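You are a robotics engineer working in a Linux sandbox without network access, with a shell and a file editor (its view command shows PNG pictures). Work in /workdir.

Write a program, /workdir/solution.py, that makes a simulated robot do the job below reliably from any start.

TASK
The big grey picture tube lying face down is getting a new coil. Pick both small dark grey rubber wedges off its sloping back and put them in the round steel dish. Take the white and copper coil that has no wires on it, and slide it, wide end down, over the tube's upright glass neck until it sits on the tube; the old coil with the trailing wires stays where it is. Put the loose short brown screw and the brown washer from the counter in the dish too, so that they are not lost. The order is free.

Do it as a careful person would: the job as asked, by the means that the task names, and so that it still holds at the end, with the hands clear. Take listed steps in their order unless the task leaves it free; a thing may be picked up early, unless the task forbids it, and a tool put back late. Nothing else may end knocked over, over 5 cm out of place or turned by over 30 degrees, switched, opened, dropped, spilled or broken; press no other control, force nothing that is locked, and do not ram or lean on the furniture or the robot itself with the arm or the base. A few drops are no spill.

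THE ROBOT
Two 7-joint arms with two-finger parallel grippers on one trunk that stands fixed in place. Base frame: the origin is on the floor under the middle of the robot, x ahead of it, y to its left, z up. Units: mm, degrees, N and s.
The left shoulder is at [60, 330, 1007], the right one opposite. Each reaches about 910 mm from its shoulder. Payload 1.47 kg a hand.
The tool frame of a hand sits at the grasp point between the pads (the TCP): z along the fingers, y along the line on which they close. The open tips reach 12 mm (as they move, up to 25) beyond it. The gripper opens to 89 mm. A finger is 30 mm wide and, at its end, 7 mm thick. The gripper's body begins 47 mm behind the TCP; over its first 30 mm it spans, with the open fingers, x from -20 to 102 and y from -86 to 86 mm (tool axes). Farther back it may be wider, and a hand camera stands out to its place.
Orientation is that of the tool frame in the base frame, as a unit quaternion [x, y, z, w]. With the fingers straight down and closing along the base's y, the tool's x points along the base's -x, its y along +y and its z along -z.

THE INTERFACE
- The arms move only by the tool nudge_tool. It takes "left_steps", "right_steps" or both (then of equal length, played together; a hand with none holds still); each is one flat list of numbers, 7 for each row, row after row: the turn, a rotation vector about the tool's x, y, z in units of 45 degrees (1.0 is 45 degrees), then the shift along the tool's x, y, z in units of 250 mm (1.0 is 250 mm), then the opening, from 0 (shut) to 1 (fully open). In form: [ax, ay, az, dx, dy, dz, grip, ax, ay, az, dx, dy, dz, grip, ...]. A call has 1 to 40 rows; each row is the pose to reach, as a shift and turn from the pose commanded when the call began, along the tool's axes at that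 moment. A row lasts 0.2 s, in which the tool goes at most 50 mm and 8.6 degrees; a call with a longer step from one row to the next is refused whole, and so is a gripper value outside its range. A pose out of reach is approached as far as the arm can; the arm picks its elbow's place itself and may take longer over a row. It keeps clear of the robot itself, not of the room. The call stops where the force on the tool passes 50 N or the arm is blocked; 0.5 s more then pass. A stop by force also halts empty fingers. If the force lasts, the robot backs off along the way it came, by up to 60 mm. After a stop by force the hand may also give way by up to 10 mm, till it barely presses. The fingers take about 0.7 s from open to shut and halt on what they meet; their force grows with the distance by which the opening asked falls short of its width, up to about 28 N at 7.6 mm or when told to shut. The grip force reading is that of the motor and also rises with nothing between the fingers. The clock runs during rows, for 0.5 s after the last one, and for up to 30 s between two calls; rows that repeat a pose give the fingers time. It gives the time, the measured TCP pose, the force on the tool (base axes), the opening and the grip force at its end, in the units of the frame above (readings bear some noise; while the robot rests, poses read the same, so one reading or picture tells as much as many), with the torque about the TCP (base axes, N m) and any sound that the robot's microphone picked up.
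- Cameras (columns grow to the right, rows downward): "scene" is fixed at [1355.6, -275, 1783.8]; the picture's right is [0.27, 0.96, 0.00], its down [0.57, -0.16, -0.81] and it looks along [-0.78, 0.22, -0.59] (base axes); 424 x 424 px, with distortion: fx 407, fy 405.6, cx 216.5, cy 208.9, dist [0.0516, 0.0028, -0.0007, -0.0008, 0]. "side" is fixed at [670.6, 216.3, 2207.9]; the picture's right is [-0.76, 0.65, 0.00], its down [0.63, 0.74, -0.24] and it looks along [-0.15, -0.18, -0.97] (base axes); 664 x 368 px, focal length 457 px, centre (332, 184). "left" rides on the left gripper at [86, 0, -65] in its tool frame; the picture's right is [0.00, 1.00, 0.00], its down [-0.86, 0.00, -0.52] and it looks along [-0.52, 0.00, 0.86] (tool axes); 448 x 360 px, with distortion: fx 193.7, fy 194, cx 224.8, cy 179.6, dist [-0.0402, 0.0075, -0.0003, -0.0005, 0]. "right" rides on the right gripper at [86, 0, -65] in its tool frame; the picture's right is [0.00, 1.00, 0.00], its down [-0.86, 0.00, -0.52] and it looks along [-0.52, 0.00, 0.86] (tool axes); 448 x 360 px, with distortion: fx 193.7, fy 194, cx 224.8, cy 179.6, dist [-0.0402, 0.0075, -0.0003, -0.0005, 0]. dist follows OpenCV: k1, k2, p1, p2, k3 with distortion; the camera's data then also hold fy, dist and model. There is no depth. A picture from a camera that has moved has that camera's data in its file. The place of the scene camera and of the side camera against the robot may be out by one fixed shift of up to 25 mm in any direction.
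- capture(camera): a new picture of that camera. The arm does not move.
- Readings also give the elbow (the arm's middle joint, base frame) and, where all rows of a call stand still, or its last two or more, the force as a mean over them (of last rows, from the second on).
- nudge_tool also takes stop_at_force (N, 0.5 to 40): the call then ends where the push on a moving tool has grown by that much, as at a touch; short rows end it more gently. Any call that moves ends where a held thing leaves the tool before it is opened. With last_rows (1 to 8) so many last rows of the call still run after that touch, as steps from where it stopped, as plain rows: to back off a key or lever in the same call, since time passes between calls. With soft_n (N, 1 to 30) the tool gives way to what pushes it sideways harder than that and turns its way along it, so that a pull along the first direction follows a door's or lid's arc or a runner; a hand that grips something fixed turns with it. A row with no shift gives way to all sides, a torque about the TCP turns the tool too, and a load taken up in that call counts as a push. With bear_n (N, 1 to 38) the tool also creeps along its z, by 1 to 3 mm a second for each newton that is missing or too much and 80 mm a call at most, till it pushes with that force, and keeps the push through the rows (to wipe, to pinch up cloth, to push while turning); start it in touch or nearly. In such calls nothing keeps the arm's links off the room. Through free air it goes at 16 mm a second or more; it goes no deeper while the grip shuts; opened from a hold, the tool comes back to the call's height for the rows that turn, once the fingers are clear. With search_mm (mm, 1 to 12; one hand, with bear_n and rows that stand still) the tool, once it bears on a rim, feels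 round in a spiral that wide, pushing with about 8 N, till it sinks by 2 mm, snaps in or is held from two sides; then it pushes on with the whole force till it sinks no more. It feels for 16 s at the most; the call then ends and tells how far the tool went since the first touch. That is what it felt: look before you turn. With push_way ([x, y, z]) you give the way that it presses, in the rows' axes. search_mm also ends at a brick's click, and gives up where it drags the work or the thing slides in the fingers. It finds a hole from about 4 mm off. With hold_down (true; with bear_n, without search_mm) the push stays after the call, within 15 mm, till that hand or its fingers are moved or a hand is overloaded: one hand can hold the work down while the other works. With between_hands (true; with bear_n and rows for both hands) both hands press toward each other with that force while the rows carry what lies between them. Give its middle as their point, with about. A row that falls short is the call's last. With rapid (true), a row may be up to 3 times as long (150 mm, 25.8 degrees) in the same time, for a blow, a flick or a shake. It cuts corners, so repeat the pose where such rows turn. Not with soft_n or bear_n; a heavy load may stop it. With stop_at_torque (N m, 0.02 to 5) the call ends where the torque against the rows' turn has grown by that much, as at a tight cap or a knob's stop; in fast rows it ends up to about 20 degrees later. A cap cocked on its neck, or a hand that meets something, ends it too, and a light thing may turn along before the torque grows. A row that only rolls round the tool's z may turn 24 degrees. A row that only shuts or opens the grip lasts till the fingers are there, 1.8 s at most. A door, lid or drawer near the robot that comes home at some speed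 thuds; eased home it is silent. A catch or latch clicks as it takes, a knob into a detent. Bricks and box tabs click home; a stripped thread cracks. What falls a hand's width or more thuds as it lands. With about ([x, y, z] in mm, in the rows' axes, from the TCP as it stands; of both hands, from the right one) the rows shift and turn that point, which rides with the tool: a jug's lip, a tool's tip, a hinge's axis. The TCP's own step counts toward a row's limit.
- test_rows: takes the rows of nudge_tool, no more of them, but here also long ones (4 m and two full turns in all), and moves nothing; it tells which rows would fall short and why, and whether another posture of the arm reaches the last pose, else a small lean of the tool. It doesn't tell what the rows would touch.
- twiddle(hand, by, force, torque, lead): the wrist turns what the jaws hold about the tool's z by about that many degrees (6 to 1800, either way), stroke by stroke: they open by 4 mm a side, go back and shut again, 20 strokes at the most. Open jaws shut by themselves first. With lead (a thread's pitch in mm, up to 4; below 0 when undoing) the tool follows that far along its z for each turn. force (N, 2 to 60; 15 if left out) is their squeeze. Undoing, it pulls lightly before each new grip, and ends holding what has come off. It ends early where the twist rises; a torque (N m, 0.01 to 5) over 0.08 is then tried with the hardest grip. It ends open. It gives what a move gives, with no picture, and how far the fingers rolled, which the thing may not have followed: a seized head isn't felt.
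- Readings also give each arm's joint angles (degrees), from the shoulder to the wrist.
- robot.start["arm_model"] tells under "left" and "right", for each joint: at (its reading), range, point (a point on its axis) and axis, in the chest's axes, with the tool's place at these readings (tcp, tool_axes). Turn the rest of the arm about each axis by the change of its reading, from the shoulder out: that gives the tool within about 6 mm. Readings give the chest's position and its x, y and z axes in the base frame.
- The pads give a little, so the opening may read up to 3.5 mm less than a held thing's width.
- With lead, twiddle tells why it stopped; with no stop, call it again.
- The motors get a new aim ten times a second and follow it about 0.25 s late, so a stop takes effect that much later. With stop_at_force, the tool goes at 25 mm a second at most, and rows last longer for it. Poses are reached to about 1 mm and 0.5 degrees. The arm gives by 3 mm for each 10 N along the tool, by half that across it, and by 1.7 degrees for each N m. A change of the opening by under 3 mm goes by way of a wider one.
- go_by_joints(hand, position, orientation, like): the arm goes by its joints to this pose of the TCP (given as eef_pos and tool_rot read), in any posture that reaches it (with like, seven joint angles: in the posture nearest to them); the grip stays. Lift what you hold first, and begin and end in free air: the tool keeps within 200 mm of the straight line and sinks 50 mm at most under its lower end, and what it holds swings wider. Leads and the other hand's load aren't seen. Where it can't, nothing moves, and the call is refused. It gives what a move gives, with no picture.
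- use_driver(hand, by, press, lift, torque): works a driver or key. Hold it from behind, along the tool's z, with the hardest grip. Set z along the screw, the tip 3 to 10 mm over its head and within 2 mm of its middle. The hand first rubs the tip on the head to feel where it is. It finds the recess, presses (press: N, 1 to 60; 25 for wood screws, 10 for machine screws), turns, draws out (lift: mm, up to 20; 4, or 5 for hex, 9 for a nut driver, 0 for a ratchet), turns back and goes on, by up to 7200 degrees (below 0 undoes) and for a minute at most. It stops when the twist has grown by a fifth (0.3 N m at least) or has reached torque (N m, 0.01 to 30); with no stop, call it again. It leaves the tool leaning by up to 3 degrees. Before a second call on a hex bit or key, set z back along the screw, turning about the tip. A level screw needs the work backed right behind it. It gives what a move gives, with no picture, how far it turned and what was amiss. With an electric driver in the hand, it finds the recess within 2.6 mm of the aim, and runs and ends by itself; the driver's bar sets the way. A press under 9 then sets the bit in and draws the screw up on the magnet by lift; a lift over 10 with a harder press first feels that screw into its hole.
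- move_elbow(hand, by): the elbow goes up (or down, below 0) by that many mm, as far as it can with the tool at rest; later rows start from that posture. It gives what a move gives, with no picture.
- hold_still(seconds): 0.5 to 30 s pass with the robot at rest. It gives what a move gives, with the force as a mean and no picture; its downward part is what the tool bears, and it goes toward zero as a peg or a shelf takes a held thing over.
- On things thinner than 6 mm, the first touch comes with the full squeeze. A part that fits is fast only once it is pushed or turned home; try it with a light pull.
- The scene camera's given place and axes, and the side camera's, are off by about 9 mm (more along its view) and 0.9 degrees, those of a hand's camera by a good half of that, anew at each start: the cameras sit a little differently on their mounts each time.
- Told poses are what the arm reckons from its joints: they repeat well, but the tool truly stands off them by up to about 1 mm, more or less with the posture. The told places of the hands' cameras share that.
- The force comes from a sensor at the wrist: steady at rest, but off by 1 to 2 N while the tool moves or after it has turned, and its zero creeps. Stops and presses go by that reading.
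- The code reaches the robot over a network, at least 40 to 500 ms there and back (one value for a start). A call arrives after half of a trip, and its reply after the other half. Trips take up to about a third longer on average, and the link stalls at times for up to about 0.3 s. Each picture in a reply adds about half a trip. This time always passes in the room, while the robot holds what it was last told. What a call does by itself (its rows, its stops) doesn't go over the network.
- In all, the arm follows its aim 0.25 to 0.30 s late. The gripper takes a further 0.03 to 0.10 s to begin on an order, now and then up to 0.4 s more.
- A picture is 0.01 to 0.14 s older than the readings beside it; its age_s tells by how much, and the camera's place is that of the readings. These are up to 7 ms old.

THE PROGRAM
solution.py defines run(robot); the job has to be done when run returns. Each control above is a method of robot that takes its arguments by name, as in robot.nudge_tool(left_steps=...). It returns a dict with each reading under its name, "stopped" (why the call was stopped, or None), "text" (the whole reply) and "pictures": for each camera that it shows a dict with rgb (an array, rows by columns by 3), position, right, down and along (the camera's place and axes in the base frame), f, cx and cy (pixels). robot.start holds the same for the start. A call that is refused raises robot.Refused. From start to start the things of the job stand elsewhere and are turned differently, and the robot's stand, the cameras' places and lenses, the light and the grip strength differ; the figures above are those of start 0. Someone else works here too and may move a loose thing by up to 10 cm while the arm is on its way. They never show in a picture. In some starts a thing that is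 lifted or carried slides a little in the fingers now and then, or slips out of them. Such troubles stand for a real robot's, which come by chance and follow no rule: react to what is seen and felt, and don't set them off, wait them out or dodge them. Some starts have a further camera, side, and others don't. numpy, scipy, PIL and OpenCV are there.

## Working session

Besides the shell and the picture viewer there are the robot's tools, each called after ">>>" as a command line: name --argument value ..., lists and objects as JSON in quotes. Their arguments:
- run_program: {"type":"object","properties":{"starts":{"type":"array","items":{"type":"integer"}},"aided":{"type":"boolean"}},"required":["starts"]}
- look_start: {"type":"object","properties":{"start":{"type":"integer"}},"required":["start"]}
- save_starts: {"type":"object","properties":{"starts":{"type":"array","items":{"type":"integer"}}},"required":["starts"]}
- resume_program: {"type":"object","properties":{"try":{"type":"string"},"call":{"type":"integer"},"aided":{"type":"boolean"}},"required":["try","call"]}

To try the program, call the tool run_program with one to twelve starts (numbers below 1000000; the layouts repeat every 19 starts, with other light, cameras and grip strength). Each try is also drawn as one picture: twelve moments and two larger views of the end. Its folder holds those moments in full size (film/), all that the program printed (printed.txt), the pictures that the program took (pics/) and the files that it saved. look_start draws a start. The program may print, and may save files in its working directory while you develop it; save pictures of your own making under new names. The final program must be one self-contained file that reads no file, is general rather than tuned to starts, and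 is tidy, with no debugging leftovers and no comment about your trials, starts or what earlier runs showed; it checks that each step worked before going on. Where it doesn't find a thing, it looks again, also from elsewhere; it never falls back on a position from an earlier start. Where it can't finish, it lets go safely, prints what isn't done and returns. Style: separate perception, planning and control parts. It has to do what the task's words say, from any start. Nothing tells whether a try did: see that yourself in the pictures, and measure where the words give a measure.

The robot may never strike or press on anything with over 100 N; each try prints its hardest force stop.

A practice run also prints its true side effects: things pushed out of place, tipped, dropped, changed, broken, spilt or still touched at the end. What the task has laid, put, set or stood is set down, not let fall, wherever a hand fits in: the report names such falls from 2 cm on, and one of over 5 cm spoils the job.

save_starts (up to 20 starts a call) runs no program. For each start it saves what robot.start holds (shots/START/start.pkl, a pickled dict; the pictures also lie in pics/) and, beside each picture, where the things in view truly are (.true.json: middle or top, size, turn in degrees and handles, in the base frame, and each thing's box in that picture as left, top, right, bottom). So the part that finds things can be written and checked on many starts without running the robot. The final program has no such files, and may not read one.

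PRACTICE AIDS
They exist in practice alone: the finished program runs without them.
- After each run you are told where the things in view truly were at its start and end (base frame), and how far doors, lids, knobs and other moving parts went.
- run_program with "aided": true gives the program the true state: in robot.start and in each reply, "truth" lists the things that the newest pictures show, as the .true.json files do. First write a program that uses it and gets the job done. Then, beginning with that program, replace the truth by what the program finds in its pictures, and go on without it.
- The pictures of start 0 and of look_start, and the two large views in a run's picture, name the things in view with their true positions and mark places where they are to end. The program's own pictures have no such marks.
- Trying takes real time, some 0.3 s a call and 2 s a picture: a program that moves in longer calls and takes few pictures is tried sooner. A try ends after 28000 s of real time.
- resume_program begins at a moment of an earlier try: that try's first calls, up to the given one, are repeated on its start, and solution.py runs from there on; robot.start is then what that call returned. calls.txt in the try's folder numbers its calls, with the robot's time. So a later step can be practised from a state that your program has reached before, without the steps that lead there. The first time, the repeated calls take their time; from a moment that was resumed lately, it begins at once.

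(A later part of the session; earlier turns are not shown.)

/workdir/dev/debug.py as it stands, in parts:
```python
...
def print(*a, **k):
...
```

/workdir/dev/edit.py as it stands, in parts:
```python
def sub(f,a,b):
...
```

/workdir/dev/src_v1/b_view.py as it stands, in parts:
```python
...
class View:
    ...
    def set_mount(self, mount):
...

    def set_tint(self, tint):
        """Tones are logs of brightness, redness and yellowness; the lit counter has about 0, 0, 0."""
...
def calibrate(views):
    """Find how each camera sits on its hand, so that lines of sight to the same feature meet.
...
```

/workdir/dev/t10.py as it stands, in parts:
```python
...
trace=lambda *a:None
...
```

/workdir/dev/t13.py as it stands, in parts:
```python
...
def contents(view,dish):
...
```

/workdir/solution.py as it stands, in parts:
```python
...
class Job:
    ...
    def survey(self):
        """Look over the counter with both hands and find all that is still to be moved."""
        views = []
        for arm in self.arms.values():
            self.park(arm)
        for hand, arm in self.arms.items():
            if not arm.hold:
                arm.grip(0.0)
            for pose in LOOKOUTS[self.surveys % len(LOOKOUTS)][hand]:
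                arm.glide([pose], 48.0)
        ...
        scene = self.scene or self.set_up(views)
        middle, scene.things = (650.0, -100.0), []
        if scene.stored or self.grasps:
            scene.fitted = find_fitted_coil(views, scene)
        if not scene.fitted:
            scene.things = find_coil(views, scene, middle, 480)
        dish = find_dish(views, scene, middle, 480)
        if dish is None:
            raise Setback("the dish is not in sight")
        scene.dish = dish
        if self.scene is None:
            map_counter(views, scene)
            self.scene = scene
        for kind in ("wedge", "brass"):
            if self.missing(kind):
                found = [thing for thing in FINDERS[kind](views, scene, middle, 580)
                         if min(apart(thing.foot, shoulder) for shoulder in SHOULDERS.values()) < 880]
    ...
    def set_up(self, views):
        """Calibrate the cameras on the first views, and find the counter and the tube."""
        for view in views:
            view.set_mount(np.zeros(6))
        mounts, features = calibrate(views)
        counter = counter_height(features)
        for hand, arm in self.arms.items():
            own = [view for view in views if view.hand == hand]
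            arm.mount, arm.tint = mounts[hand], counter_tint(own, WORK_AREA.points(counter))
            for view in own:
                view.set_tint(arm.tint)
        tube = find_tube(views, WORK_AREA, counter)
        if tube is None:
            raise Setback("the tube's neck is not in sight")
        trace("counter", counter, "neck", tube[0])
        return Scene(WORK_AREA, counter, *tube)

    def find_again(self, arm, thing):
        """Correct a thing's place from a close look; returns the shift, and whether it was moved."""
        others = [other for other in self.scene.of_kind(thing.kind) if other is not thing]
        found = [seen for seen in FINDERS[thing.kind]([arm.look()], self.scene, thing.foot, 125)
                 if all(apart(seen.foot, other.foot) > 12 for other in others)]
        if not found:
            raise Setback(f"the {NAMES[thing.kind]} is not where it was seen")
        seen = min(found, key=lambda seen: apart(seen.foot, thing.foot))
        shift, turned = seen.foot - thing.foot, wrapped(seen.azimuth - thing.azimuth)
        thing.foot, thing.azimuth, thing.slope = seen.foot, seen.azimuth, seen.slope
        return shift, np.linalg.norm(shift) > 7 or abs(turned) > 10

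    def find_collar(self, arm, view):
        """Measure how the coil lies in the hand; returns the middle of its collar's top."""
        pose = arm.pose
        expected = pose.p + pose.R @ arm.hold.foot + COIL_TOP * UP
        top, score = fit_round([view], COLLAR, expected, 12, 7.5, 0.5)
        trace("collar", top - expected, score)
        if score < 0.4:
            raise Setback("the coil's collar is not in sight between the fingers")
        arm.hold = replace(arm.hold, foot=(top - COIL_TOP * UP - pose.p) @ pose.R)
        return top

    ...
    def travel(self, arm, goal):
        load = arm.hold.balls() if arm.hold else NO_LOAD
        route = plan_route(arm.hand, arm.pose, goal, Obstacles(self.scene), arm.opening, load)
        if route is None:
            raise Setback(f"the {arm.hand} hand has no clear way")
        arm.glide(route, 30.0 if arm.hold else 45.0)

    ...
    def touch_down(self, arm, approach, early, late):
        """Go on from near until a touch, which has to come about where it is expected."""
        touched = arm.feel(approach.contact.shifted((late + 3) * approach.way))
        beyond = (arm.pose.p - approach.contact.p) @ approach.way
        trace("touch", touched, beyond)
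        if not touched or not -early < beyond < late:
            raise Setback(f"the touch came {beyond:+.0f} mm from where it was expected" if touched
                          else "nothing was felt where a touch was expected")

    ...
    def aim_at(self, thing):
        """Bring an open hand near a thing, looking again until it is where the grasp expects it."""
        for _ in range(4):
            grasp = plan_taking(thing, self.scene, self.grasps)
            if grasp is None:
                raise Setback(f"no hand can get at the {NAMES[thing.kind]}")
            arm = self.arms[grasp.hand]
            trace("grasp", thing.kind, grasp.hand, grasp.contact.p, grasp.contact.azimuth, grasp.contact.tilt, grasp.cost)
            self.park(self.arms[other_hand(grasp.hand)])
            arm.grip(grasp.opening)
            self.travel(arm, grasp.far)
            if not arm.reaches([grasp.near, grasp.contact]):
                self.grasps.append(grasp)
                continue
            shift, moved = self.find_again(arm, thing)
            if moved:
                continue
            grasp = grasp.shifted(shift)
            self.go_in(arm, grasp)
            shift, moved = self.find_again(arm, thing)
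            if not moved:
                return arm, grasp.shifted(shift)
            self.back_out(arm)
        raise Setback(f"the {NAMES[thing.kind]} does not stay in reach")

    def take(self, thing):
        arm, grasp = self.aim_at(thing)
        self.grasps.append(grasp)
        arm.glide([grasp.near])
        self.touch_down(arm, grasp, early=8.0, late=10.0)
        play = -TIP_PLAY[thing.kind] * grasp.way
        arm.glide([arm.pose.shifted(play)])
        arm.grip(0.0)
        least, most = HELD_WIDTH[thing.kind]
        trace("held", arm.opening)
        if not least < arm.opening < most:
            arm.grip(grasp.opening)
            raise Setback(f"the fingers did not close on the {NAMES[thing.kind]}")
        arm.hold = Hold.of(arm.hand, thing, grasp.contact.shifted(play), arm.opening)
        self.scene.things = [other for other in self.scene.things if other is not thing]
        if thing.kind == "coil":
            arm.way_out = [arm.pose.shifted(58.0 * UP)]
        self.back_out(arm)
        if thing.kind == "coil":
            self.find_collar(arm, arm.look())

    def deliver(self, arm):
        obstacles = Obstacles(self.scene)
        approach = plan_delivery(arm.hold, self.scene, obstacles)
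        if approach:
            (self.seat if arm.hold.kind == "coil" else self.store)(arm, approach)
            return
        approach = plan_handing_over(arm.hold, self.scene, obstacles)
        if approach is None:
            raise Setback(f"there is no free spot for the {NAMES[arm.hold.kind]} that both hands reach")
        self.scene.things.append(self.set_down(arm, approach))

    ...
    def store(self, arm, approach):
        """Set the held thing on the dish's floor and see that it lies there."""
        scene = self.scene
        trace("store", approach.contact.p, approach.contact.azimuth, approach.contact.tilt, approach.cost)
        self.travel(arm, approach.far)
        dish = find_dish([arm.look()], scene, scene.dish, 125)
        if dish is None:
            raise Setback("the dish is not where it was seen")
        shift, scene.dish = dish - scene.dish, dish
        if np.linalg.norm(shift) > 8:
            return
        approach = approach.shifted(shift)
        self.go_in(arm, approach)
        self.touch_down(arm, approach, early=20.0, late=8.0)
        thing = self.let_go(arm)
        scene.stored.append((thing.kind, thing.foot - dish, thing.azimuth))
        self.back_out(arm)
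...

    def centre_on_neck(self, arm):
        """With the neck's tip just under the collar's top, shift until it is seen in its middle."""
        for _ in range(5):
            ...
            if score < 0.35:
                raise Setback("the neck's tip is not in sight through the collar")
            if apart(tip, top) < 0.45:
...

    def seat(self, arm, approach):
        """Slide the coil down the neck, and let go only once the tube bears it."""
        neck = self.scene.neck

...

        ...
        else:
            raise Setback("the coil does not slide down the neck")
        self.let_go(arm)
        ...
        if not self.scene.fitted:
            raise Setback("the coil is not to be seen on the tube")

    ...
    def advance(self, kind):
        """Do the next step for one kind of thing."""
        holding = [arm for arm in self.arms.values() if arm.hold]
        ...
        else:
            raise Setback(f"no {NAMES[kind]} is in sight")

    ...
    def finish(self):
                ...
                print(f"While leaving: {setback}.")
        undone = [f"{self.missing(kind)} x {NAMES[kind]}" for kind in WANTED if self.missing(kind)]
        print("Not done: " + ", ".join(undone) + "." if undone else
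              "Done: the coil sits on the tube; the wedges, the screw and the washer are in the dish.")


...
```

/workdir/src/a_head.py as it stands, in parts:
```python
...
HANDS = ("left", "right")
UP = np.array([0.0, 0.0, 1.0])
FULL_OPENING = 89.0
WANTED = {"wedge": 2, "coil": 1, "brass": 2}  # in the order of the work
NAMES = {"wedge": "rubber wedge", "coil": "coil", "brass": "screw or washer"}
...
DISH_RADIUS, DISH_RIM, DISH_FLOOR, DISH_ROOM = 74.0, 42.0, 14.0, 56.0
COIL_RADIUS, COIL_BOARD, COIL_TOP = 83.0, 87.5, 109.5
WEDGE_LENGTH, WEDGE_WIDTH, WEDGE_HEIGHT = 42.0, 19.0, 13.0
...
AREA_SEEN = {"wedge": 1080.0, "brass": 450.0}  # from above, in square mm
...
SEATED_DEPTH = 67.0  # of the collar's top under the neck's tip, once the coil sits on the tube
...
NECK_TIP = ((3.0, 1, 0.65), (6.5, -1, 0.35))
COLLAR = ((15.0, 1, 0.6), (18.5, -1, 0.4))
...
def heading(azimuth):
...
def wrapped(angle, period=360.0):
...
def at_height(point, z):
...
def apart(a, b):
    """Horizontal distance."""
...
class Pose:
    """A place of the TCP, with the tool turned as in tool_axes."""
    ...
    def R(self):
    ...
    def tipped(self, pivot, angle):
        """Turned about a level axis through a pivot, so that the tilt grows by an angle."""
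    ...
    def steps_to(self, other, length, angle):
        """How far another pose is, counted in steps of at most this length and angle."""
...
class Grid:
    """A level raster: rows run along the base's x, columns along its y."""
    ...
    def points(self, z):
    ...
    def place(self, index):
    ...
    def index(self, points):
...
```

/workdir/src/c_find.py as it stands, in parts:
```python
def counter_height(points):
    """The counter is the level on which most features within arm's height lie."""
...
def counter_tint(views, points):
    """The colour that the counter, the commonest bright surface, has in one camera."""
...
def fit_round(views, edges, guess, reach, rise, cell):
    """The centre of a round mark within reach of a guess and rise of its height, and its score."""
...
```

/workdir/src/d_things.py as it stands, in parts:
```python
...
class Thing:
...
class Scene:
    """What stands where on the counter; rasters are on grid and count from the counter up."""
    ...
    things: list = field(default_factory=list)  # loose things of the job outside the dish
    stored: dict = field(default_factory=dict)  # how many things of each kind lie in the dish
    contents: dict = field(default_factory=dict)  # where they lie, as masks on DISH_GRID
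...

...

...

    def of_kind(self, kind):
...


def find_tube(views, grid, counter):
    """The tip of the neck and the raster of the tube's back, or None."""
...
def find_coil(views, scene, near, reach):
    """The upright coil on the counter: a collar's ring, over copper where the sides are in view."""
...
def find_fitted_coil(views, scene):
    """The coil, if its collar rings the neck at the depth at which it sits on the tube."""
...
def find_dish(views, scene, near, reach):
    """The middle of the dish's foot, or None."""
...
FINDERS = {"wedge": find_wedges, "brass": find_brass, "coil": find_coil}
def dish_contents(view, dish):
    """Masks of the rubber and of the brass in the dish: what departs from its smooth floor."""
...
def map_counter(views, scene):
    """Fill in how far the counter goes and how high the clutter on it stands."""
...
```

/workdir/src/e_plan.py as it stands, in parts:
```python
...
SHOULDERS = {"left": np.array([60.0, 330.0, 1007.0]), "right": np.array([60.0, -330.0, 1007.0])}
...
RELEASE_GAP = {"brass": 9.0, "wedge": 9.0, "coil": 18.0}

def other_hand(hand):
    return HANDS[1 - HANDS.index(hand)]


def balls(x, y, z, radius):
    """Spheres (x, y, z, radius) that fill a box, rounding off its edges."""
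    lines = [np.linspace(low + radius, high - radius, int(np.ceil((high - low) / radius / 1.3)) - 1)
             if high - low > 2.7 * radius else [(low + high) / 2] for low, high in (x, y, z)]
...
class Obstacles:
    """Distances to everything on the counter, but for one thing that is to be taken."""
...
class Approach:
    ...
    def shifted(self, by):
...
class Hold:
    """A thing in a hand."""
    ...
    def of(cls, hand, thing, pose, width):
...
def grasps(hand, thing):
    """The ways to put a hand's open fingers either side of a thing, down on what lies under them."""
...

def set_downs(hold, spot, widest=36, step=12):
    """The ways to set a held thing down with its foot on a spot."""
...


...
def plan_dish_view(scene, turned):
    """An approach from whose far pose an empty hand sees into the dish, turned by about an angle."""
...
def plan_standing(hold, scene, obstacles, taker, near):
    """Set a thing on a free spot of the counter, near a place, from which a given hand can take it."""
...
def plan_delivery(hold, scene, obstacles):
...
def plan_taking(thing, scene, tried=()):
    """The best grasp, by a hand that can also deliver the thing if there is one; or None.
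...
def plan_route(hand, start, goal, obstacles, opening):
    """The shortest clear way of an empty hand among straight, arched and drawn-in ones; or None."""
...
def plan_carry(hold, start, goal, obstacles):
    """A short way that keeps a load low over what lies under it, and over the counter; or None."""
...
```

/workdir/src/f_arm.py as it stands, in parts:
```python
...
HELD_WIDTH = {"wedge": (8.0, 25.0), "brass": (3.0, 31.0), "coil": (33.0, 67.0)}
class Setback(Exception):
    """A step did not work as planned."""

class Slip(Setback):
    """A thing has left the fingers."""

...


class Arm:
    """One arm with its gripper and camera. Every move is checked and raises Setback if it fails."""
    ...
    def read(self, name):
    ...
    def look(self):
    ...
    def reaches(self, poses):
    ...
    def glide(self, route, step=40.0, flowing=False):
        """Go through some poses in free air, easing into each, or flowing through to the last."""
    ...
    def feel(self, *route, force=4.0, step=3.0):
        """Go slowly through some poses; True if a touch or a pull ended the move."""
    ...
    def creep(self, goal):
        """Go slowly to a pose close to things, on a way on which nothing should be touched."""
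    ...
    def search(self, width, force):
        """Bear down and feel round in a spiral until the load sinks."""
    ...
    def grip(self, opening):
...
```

View /workdir/runs/011_start23/film.png

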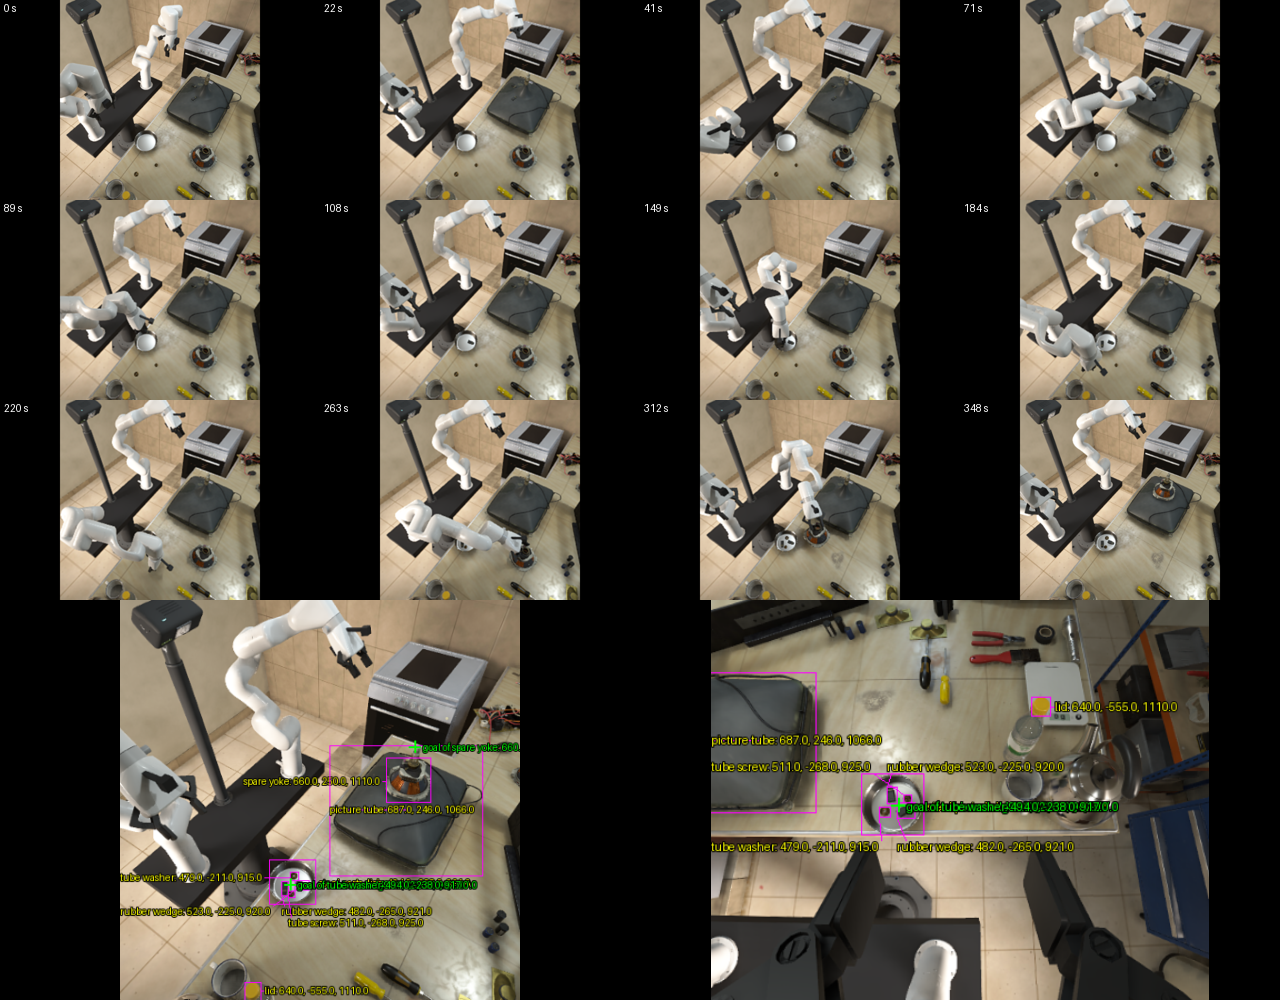

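```bash
cd /workdir && ls runs/011_start20 | head -30; cat > src/g_job.py <<'EOF'


def poses(*rows):
    return [Pose(np.array(row[:3], float), *row[3:]) for row in rows]


PARKED = dict(zip(HANDS, poses((360, 400, 1350, 0, 45), (360, -400, 1350, 0, 45))))
LOOKOUTS = [  # high over the counter; successive surveys take these sets in turn
    {"left": poses((400, 330, 1330, 0, 45), (480, 110, 1330, 35, 48),
                   (540, 300, 1330, 0, 25), (460, 480, 1330, -40, 55)),
     "right": poses((400, -330, 1330, 0, 45), (520, -110, 1320, -35, 42),
                    (620, -260, 1290, 5, 28), (470, -480, 1300, 45, 55))},
    {"left": poses((430, 220, 1330, 20, 48), (480, 40, 1320, -25, 40),
                   (560, 180, 1330, -5, 30), (520, 420, 1340, -15, 35)),
     "right": poses((430, -420, 1300, 15, 38), (580, -380, 1280, -10, 30),
                    (540, -130, 1300, 5, 25), (470, -160, 1320, 40, 48))}]
WORK_AREA = Grid((380, -750), (1100, 700), 3.0)
TIP_PLAY = {"wedge": 2.5, "brass": 0.8, "coil": 3.5}  # the tips advance as the fingers shut
PEELS = (-12.0, 14.0, -18.0)  # changes of tilt that are tried in turn on a stuck wedge
PASSES, MOST_SETBACKS = 2, 4  # setbacks for each kind of thing in a pass


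class Job:
    """The steps of the work, their order, and what to do when one fails."""

    def __init__(self, robot):
        self.arms = {hand: Arm(robot, hand) for hand in HANDS}
        self.troubles = (Setback, robot.Refused)
        self.scene, self.surveys = None, 0
        self.grasps = []  # all that were tried

    # ---- looking ----

    def survey(self):
        """Look over the counter with both hands and find all that is still to be moved."""
        views = []
        for arm in self.arms.values():
            self.park(arm)
        for hand, arm in self.arms.items():
            arm.grip(0.0)
            for pose in LOOKOUTS[self.surveys % len(LOOKOUTS)][hand]:
                arm.glide([pose], 48.0)
                views.append(arm.look())
            arm.glide([PARKED[hand]], 48.0)
        self.surveys += 1
        scene = self.scene or self.set_up(views)
        middle, scene.things = (650.0, -100.0), []
        scene.fitted = find_fitted_coil(views, scene) if self.grasps else []
        scene.things = [] if scene.fitted else find_coil(views, scene, middle, 480)
        dish = find_dish(views, scene, middle, 480)
        if dish is None:
            raise Setback("the dish is not in sight")
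        scene.dish = dish
        if self.scene is None:
            map_counter(views, scene)
            self.scene = scene
        for kind in AREA_SEEN:
            found = FINDERS[kind](views, scene, middle, 580) if self.missing(kind) else []
            scene.things += [thing for thing in found if within_reach(thing.foot)][:self.missing(kind)]
        trace("survey", [(t.kind, t.foot.round().tolist()) for t in scene.things], scene.stored)
        if self.grasps and any(self.lost(kind) for kind in AREA_SEEN):
            self.look_into_dish()

    def set_up(self, views):
        """Calibrate the cameras on the first views, and find the counter and the tube."""
        for view in views:
            view.set_mount(np.zeros(6))
        mounts, features = calibrate(views)
        counter = counter_height(features)
        for hand, arm in self.arms.items():
            own = [view for view in views if view.hand == hand]
            arm.mount, arm.tint = mounts[hand], counter_tint(own, WORK_AREA.points(counter))
            for view in own:
                view.set_tint(arm.tint)
        tube = find_tube(views, WORK_AREA, counter)
        if tube is None:
            raise Setback("the tube's neck is not in sight")
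        trace("counter", counter, "neck", tube[0])
        return Scene(WORK_AREA, counter, *tube)

    def look_into_dish(self):
        approach = plan_dish_view(self.scene, (0.0, 50.0, -50.0)[self.surveys % 3])
        if approach:
            arm = self.arms[approach.hand]
            arm.grip(approach.opening)
            self.travel(arm, approach.far)
            self.count_stored(arm.look())

    def count_stored(self, view):
        """Count lost things as stored where the dish shows that much more of their kind."""
        scene = self.scene
        dish = find_dish([view], scene, scene.dish, 125)
        if dish is None:
            raise Setback("the dish is not where it was seen")
        scene.dish, scene.contents = dish, dish_contents(view, dish)
        for kind, mask in scene.contents.items():
            grown = mask.sum() - sum(scene.stored[kind])
            count = min(int(grown / AREA_SEEN[kind] + 0.58), self.lost(kind))
            trace("count", kind, int(mask.sum()), int(grown), count)
            scene.stored[kind] += [float(grown / count) for _ in range(count)]

    def find_again(self, arm, thing):
        """Correct a thing's place from a close look; returns the shift, and whether it was moved."""
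        others = [other for other in self.scene.of_kind(thing.kind) if other is not thing]
        found = [seen for seen in FINDERS[thing.kind]([arm.look()], self.scene, thing.foot, 125)
                 if all(apart(seen.foot, other.foot) > 12 for other in others)]
        if not found:
            raise Setback(f"the {NAMES[thing.kind]} is not where it was seen")
        seen = min(found, key=lambda seen: apart(seen.foot, thing.foot))
        shift, turned = seen.foot - thing.foot, wrapped(seen.azimuth - thing.azimuth)
        thing.foot, thing.azimuth, thing.slope = seen.foot, seen.azimuth, seen.slope
        return shift, np.linalg.norm(shift) > 7 or abs(turned) > 10

    def find_collar(self, arm, view):
        """Measure how the coil lies in the hand; returns the middle of its collar's top."""
        pose = arm.pose
        expected = pose.p + pose.R @ arm.hold.foot + COIL_TOP * UP
        top, score = fit_round([view], COLLAR, expected, 12, 7.5, 0.5)
        trace("collar", top - expected, score)
        if score < 0.4:
            raise Setback("the coil's collar is not in sight between the fingers")
        arm.hold = replace(arm.hold, foot=(top - COIL_TOP * UP - pose.p) @ pose.R)
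        return top

    # ---- getting about ----

    def travel(self, arm, goal):
        """Take an empty hand to a pose; from a tight spot it rises first."""
        obstacles = Obstacles(self.scene)
        for rise in (0.0, 60.0, 120.0):
            start = arm.pose.shifted(rise * UP)
            route = plan_route(arm.hand, start, goal, obstacles, arm.opening)
            if route:
                arm.glide([start] * (rise > 0) + route, 45.0)
                return
        raise Setback(f"the {arm.hand} hand has no clear way")

    def carry(self, arm, goal):
        route = plan_carry(arm.hold, arm.pose, goal, Obstacles(self.scene))
        if route is None:
            raise Setback(f"there is no clear way for the {NAMES[arm.hold.kind]}")
        arm.glide(route, 25.0, flowing=True)

    def back_out(self, arm):
        route, arm.way_out = arm.way_out, []
        if route:
            arm.glide(route, 20.0)

    def park(self, arm):
        self.back_out(arm)
        if self.scene is None:
            arm.glide([PARKED[arm.hand]])
        elif arm.pose.steps_to(PARKED[arm.hand], 10, 5) > 1:
            self.travel(arm, PARKED[arm.hand])

    def touch_down(self, arm, approach, early, late):
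        """Go on from near until a touch, which has to come about where it is expected."""
        for _ in range(2):
            touched = arm.feel(approach.contact.shifted((late + 3) * approach.way))
            beyond = (arm.pose.p - approach.contact.p) @ approach.way
            trace("touch", touched, beyond)
            if beyond > -3.0:
                break
        if not touched:
            raise Setback("nothing was felt where a touch was expected")
        if not -early < beyond < late:
            raise Setback(f"the touch came {beyond:+.0f} mm from where it was expected")

    # ---- taking ----

    def aim_at(self, thing):
        """Bring an open hand near a thing, looking again until it is where the grasp expects it."""
        for _ in range(4):
            grasp = plan_taking(thing, self.scene, self.grasps)
            if grasp is None:
                raise Setback(f"no hand can get at the {NAMES[thing.kind]}")
            arm = self.arms[grasp.hand]
            trace("grasp", thing.kind, grasp.hand, grasp.contact.p, grasp.contact.azimuth, grasp.contact.tilt, grasp.cost)
            self.park(self.arms[other_hand(grasp.hand)])
            arm.grip(grasp.opening)
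            self.travel(arm, grasp.far)
            if not arm.reaches([grasp.near, grasp.contact]):
                self.grasps.append(grasp)
                continue
            shift, moved = self.find_again(arm, thing)
            if moved:
                continue
            grasp = grasp.shifted(shift)
            arm.way_out = [grasp.far]
            arm.creep(grasp.near)
            shift, moved = self.find_again(arm, thing)
            if not moved:
                return arm, grasp.shifted(shift)
            self.back_out(arm)
        raise Setback(f"the {NAMES[thing.kind]} does not stay in reach")

    def take(self, thing):
        arm, grasp = self.aim_at(thing)
        self.grasps.append(grasp)
        arm.glide([grasp.near])
        arm.way_out = [grasp.near, grasp.far]
        self.touch_down(arm, grasp, early=8.0, late=10.0)
        play = -TIP_PLAY[thing.kind] * grasp.way
        arm.glide([arm.pose.shifted(play)])
        arm.grip(0.0)
        least, most = HELD_WIDTH[thing.kind]
        trace("held", arm.opening)
        if not least < arm.opening < most:
            arm.grip(grasp.opening)
            raise Setback(f"the fingers did not close on the {NAMES[thing.kind]}")
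        arm.hold = Hold.of(arm.hand, thing, grasp.contact.shifted(play), arm.opening)
        self.scene.things = [other for other in self.scene.things if other is not thing]
        if all(arm.feel(*lift, force=25.0) for lift in plan_lifts(thing, arm.pose, self.scene)):
            arm.hold = None
            arm.grip(grasp.opening)
            raise Setback(f"the {NAMES[thing.kind]} does not come loose")
        arm.way_out = []
        if thing.kind == "coil":
            self.find_collar(arm, arm.look())

    # ---- setting down ----

    def deliver(self, arm):
        """Bring the held thing to its place, or else to where the other hand can take it over."""
        approach = plan_delivery(arm.hold, self.scene, Obstacles(self.scene))
        if approach is None:
            self.stand(arm, other_hand(arm.hand))
        elif arm.hold.kind == "coil":
            self.seat(arm, approach)
        else:
            self.store(arm, approach)

    def let_go(self, arm, way_out):
        """Open the hand on a thing that stands and draw back; tells where the thing stands."""
        hold, pose = arm.hold, arm.pose
        arm.hold, arm.way_out = None, way_out
        arm.grip(min(arm.opening + RELEASE_GAP[hold.kind], FULL_OPENING))
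        self.back_out(arm)
        return Thing(hold.kind, pose.p + pose.R @ hold.foot, wrapped(pose.azimuth + hold.turned))

    def stand(self, arm, taker):
        """Stand the held thing on a free spot of the counter, for a given hand to take."""
        self.back_out(arm)
        approach = plan_standing(arm.hold, self.scene, Obstacles(self.scene), taker, arm.pose.p)
        if approach is None:
            raise Setback(f"there is no free spot for the {NAMES[arm.hold.kind]}")
        trace("stand", approach.contact.p, approach.contact.azimuth, approach.contact.tilt, approach.cost)
        self.carry(arm, approach.near)
        arm.way_out = [approach.near]
        self.touch_down(arm, approach, early=12.0, late=12.0)
        thing = self.let_go(arm, [approach.near, approach.far])
        self.scene.things.append(replace(thing, foot=at_height(thing.foot, self.scene.counter)))

    def store(self, arm, approach):
        """Set the held thing on the dish's floor and see that it lies there."""
        scene, kind = self.scene, arm.hold.kind
        trace("store", approach.contact.p, approach.contact.azimuth, approach.contact.tilt, approach.cost)
        self.carry(arm, approach.near)
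        dish = find_dish([arm.look()], scene, scene.dish, 125)
        if dish is None or apart(dish, scene.dish) > 8:
            arm.glide([approach.far], 20.0)
            dish = find_dish([arm.look()], scene, scene.dish, 125)
        if dish is None:
            raise Setback("the dish is not where it was seen")
        shift, scene.dish = dish - scene.dish, dish
        if np.linalg.norm(shift) > 8:
            raise Replan("the dish has been moved")
        approach = approach.shifted(shift / 2)
        arm.glide([approach.near], 20.0)
        arm.way_out = [approach.near]
        self.touch_down(arm, approach, early=22.0, late=8.0)
        self.let_go(arm, [approach.near, approach.far])
        missing = self.missing(kind)
        self.count_stored(arm.look())
        if self.missing(kind) == missing:
            raise Setback(f"the {NAMES[kind]} is not to be seen in the dish")

    def centre_on_neck(self, arm):
        """With the neck's tip just under the collar's top, shift until it is seen in its middle."""
        for _ in range(5):
            view = arm.look()
            top = self.find_collar(arm, view)
            tip, score = fit_round([view], NECK_TIP, self.scene.neck, 8, 0, 0.4)
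            trace("tip", tip - top, score)
            if score < 0.35:
                raise Setback("the neck's tip is not in sight through the collar")
            if apart(tip, top) < 0.45:
                return
            arm.glide([arm.pose.shifted(at_height(tip - top, 0.0))])

    def seat(self, arm, approach):
        """Slide the coil down the neck, and let go only once the tube bears it."""
        neck = self.scene.neck

        def depth():
            pose = arm.pose
            return neck[2] - COIL_TOP - (pose.p + pose.R @ arm.hold.foot)[2]

        def at_depth(wanted):
            return arm.pose.shifted((depth() - wanted) * UP)

        self.carry(arm, approach.contact)
        arm.glide([arm.pose.shifted(at_height(neck - self.find_collar(arm, arm.look()), 0.0))])
        arm.way_out = [arm.pose]
        for attempt in range(3):
            arm.creep(at_depth(-8.0))
            self.centre_on_neck(arm)
            touched = arm.feel(at_depth(SEATED_DEPTH + 14.0), force=5.0)
            if touched and depth() < SEATED_DEPTH - 8.0:
                if attempt > 0:
                    arm.search(width=4.0, force=6.0)
                touched = arm.feel(at_depth(SEATED_DEPTH + 14.0), force=5.0)
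            trace("seat", touched, depth())
            if touched and abs(depth() - SEATED_DEPTH) < 8.0:
                break
            arm.glide([at_depth(-14.0)], 10.0)
        else:
            raise Setback("the coil does not slide down the neck")
        self.let_go(arm, [arm.pose.shifted(-90.0 * arm.pose.R[:, 2])])
        self.scene.fitted = find_fitted_coil([arm.look()], self.scene)
        if not self.scene.fitted:
            raise Setback("the coil is not to be seen on the tube")

    def lower(self, arm):
        """As a last resort, lower the held thing onto what lies under it and let go there."""
        start = arm.pose
        arm.feel(replace(start, p=at_height(start.p, self.scene.counter)), step=6.0)
        self.let_go(arm, [start, start.shifted(-60.0 * start.R[:, 2])])

    # ---- the whole ----

    def missing(self, kind):
        """How many things of a kind are not in their place yet."""
        if self.scene is None:
            return WANTED[kind]
        return WANTED[kind] - len(self.scene.fitted if kind == "coil" else self.scene.stored[kind])

    def lost(self, kind):
        """How many of the missing things have no known place."""
        return self.missing(kind) - len(self.scene.of_kind(kind))

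    def holding(self):
        return next((arm for arm in self.arms.values() if arm.hold), None)

    def advance(self, kind):
        """Do the next step for one kind of thing."""
        if self.holding():
            self.deliver(self.holding())
        elif self.scene.of_kind(kind):
            self.take(min(self.scene.of_kind(kind), key=lambda thing: sum(
                apart(grasp.contact.p, thing.foot) < 40 for grasp in self.grasps)))
        else:
            raise Setback(f"no {NAMES[kind]} is in sight")

    def empty_hands(self):
        """Stand a held thing on the counter, or failing that on what lies under it."""
        for step in (lambda arm: self.stand(arm, arm.hand),) * 2 + (self.lower,):
            if self.holding():
                self.attempt(step, self.holding())

    def attempt(self, step, *arguments):
        """Do a step; returns what went wrong, if anything did."""
        try:
            step(*arguments)
        except self.troubles as trouble:
            print(f"Setback: {trouble}.")
            if isinstance(trouble, Slip):
                self.scene.drops.append(trouble.drop)
            return trouble
        return None

    def refresh(self):
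        self.empty_hands()
        self.survey()

    def work(self):
        """Go through the kinds in order; after a setback, put the load down and look anew."""
        for hand, arm in self.arms.items():
            self.attempt(arm.unfold, PARKED[hand])
        stale = True
        for kind in list(WANTED) * PASSES:
            setbacks = 0
            while self.missing(kind) and setbacks < MOST_SETBACKS:
                trouble = self.attempt(self.refresh) if stale else self.attempt(self.advance, kind)
                stale = trouble is not None and not isinstance(trouble, Replan)
                setbacks += trouble is not None

    def finish(self):
        """Leave the hands empty and clear, and tell how far the job has come."""
        self.empty_hands()
        for arm in self.arms.values():
            self.attempt(self.park, arm)
        undone = [f"{self.missing(kind)} x {NAMES[kind]}" for kind in WANTED if self.missing(kind)]
        print("Not in place: " + ", ".join(undone) + "." if undone else
              "Done: the coil sits on the tube; the wedges, the screw and the washer are in the dish.")


def run(robot):
    job = Job(robot)
    try:
        job.work()
    finally:
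        job.finish()
EOF
python3 - <<'EOF'
exec(open('/workdir/dev/edit.py').read())
sub('g_job.py','PEELS = (-12.0, 14.0, -18.0)  # changes of tilt that are tried in turn on a stuck wedge\n','')
sub('f_arm.py','class Slip(Setback):','class Replan(Setback):\n    """A step has to be planned anew, on what has just been seen."""\n\n\nclass Slip(Setback):')
sub('d_things.py','    stored: dict = field(default_factory=dict)  # how many things of each kind lie in the dish','    stored: dict = field(default_factory=lambda: {kind: [] for kind in AREA_SEEN})  # the area of each thing in the dish')
sub('e_plan.py','def other_hand(hand):\n    return HANDS[1 - HANDS.index(hand)]\n','def other_hand(hand):\n    return HANDS[1 - HANDS.index(hand)]\n\n\ndef within_reach(place):\n    return min(apart(place, shoulder) for shoulder in SHOULDERS.values()) < 880\n')
sub('e_plan.py','def set_downs(hold, spot, widest=36, step=12):','''def plan_lifts(thing, pose, scene):
    """Routes that lift a gripped thing, to be tried in turn until it comes loose.

    Small things go up to over the dish's rim. Wedges stick to the tube, and are peeled off by
    tipping them about one end.
    """
    rise = 25.0 if thing.kind == "coil" else max(scene.counter + DISH_RIM + 16 - thing.foot[2], 25.0)
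    lifted = pose.shifted(rise * UP)
    if thing.kind != "wedge" or scene.tube[scene.grid.index(thing.foot)] == 0:
        return [[lifted]] * 2
    to_end = WEDGE_LENGTH / 2 * (heading(thing.azimuth) + np.tan(np.radians(thing.slope)) * UP)
    to_end *= np.sign(to_end @ heading(pose.azimuth))
    return [[pose.tipped(thing.foot - np.sign(angle) * to_end, angle).shifted(6.0 * UP), lifted]
            for angle in (-12.0, 14.0, -18.0)]


def set_downs(hold, spot, widest=36, step=12):''')
EOF
sh dev/build.sh; python3 dev/t10.py
```

```text
calls.txt
film
film.png
pics
printed.txt
scene.pkl
snap00_left_survey.pkl
snap01_left_survey.pkl
snap02_left_survey.pkl
snap03_left_survey.pkl
snap04_right_survey.pkl
snap05_right_survey.pkl
snap06_right_survey.pkl
snap07_right_survey.pkl
snap08_left_find_again.pkl
snap09_left_find_again.pkl
snap10_left_survey.pkl
snap11_left_survey.pkl
snap12_left_survey.pkl
snap13_left_survey.pkl
snap14_right_survey.pkl
snap15_right_survey.pkl
snap16_right_survey.pkl
snap17_right_survey.pkl
snap18_left_find_again.pkl
snap19_left_find_again.pkl
snap20_left_survey.pkl
snap21_left_survey.pkl
snap22_left_survey.pkl
snap23_left_survey.pkl
1 B [(array([2., 5.]), 0.0), (array([3., 3.]), 0.0)] W [(array([-2.,  2.]), -18, 16, 0.58), (array([-0.,  1.]), 69, 16, 0.54), (array([ 452., -203.]), 48, 0, 0.39)] t 11.5
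2 B [(array([3., 0.]), 0.0), (array([ 3., -2.]), 0.0)] W [(array([ 2., -1.]), -21, 16, 0.6), (array([ 3., -4.]), 72, 16, 0.46), (array([ 452., -206.]), 48, 0, 0.4)] t 11.4
3 B [(array([-1.,  3.]), 0.0), (array([1., 2.]), 0.0)] W [(array([ 0., -2.]), 69, 16, 0.57), (array([-1., -0.]), -18, 16, 0.55), (array([ 448., -207.]), 6, 0, 0.39)] t 11.0
5 B [(array([2., 4.]), 0.0), (array([1., 1.]), 0.0)] W [(array([-0.,  1.]), -18, 16, 0.62), (array([ 2., -1.]), 72, 16, 0.52)] t 10.8
7 B [(array([0., 1.]), 0.0), (array([ 2., -1.]), 0.0)] W [(array([-1., -1.]), -21, 16, 0.57), (array([-0., -2.]), 69, 16, 0.53)] t 11.4
8 B [(array([-2.,  0.]), 0.0), (array([1., 1.]), 0.0)] W [(array([ 1., -3.]), 69, 16, 0.52), (array([-2., -0.]), -18, 16, 0.5)] t 10.4
11 B [(array([-2.,  0.]), 0.0), (array([0., 0.]), 0.0)] W [(array([-4., -0.]), -18, 16, 0.55), (array([-0., -2.]), 72, 16, 0.54)] t 10.3
12 B [(array([2., 1.]), 0.0), (array([2., 0.]), 0.0)] W [(array([-1.,  1.]), -18, 16, 0.62), (array([ 1., -1.]), 72, 16, 0.48)] t 10.7
14 B [(array([-2., -1.]), 0.0), (array([-1., -2.]), 0.0)] W [(array([-1., -1.]), 69, 16, 0.56), (array([-2., -1.]), -15, 16, 0.54), (array([ 448., -207.]), 42, 0, 0.4)] t 10.8
17 B [(array([-0., -0.]), 0.0), (array([-1., -1.]), 0.0)] W [(array([-2., -1.]), -18, 16, 0.64), (array([ 0., -4.]), 72, 16, 0.5), (array([300., 171.]), 90, 0, 0.39)] t 12.4
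```

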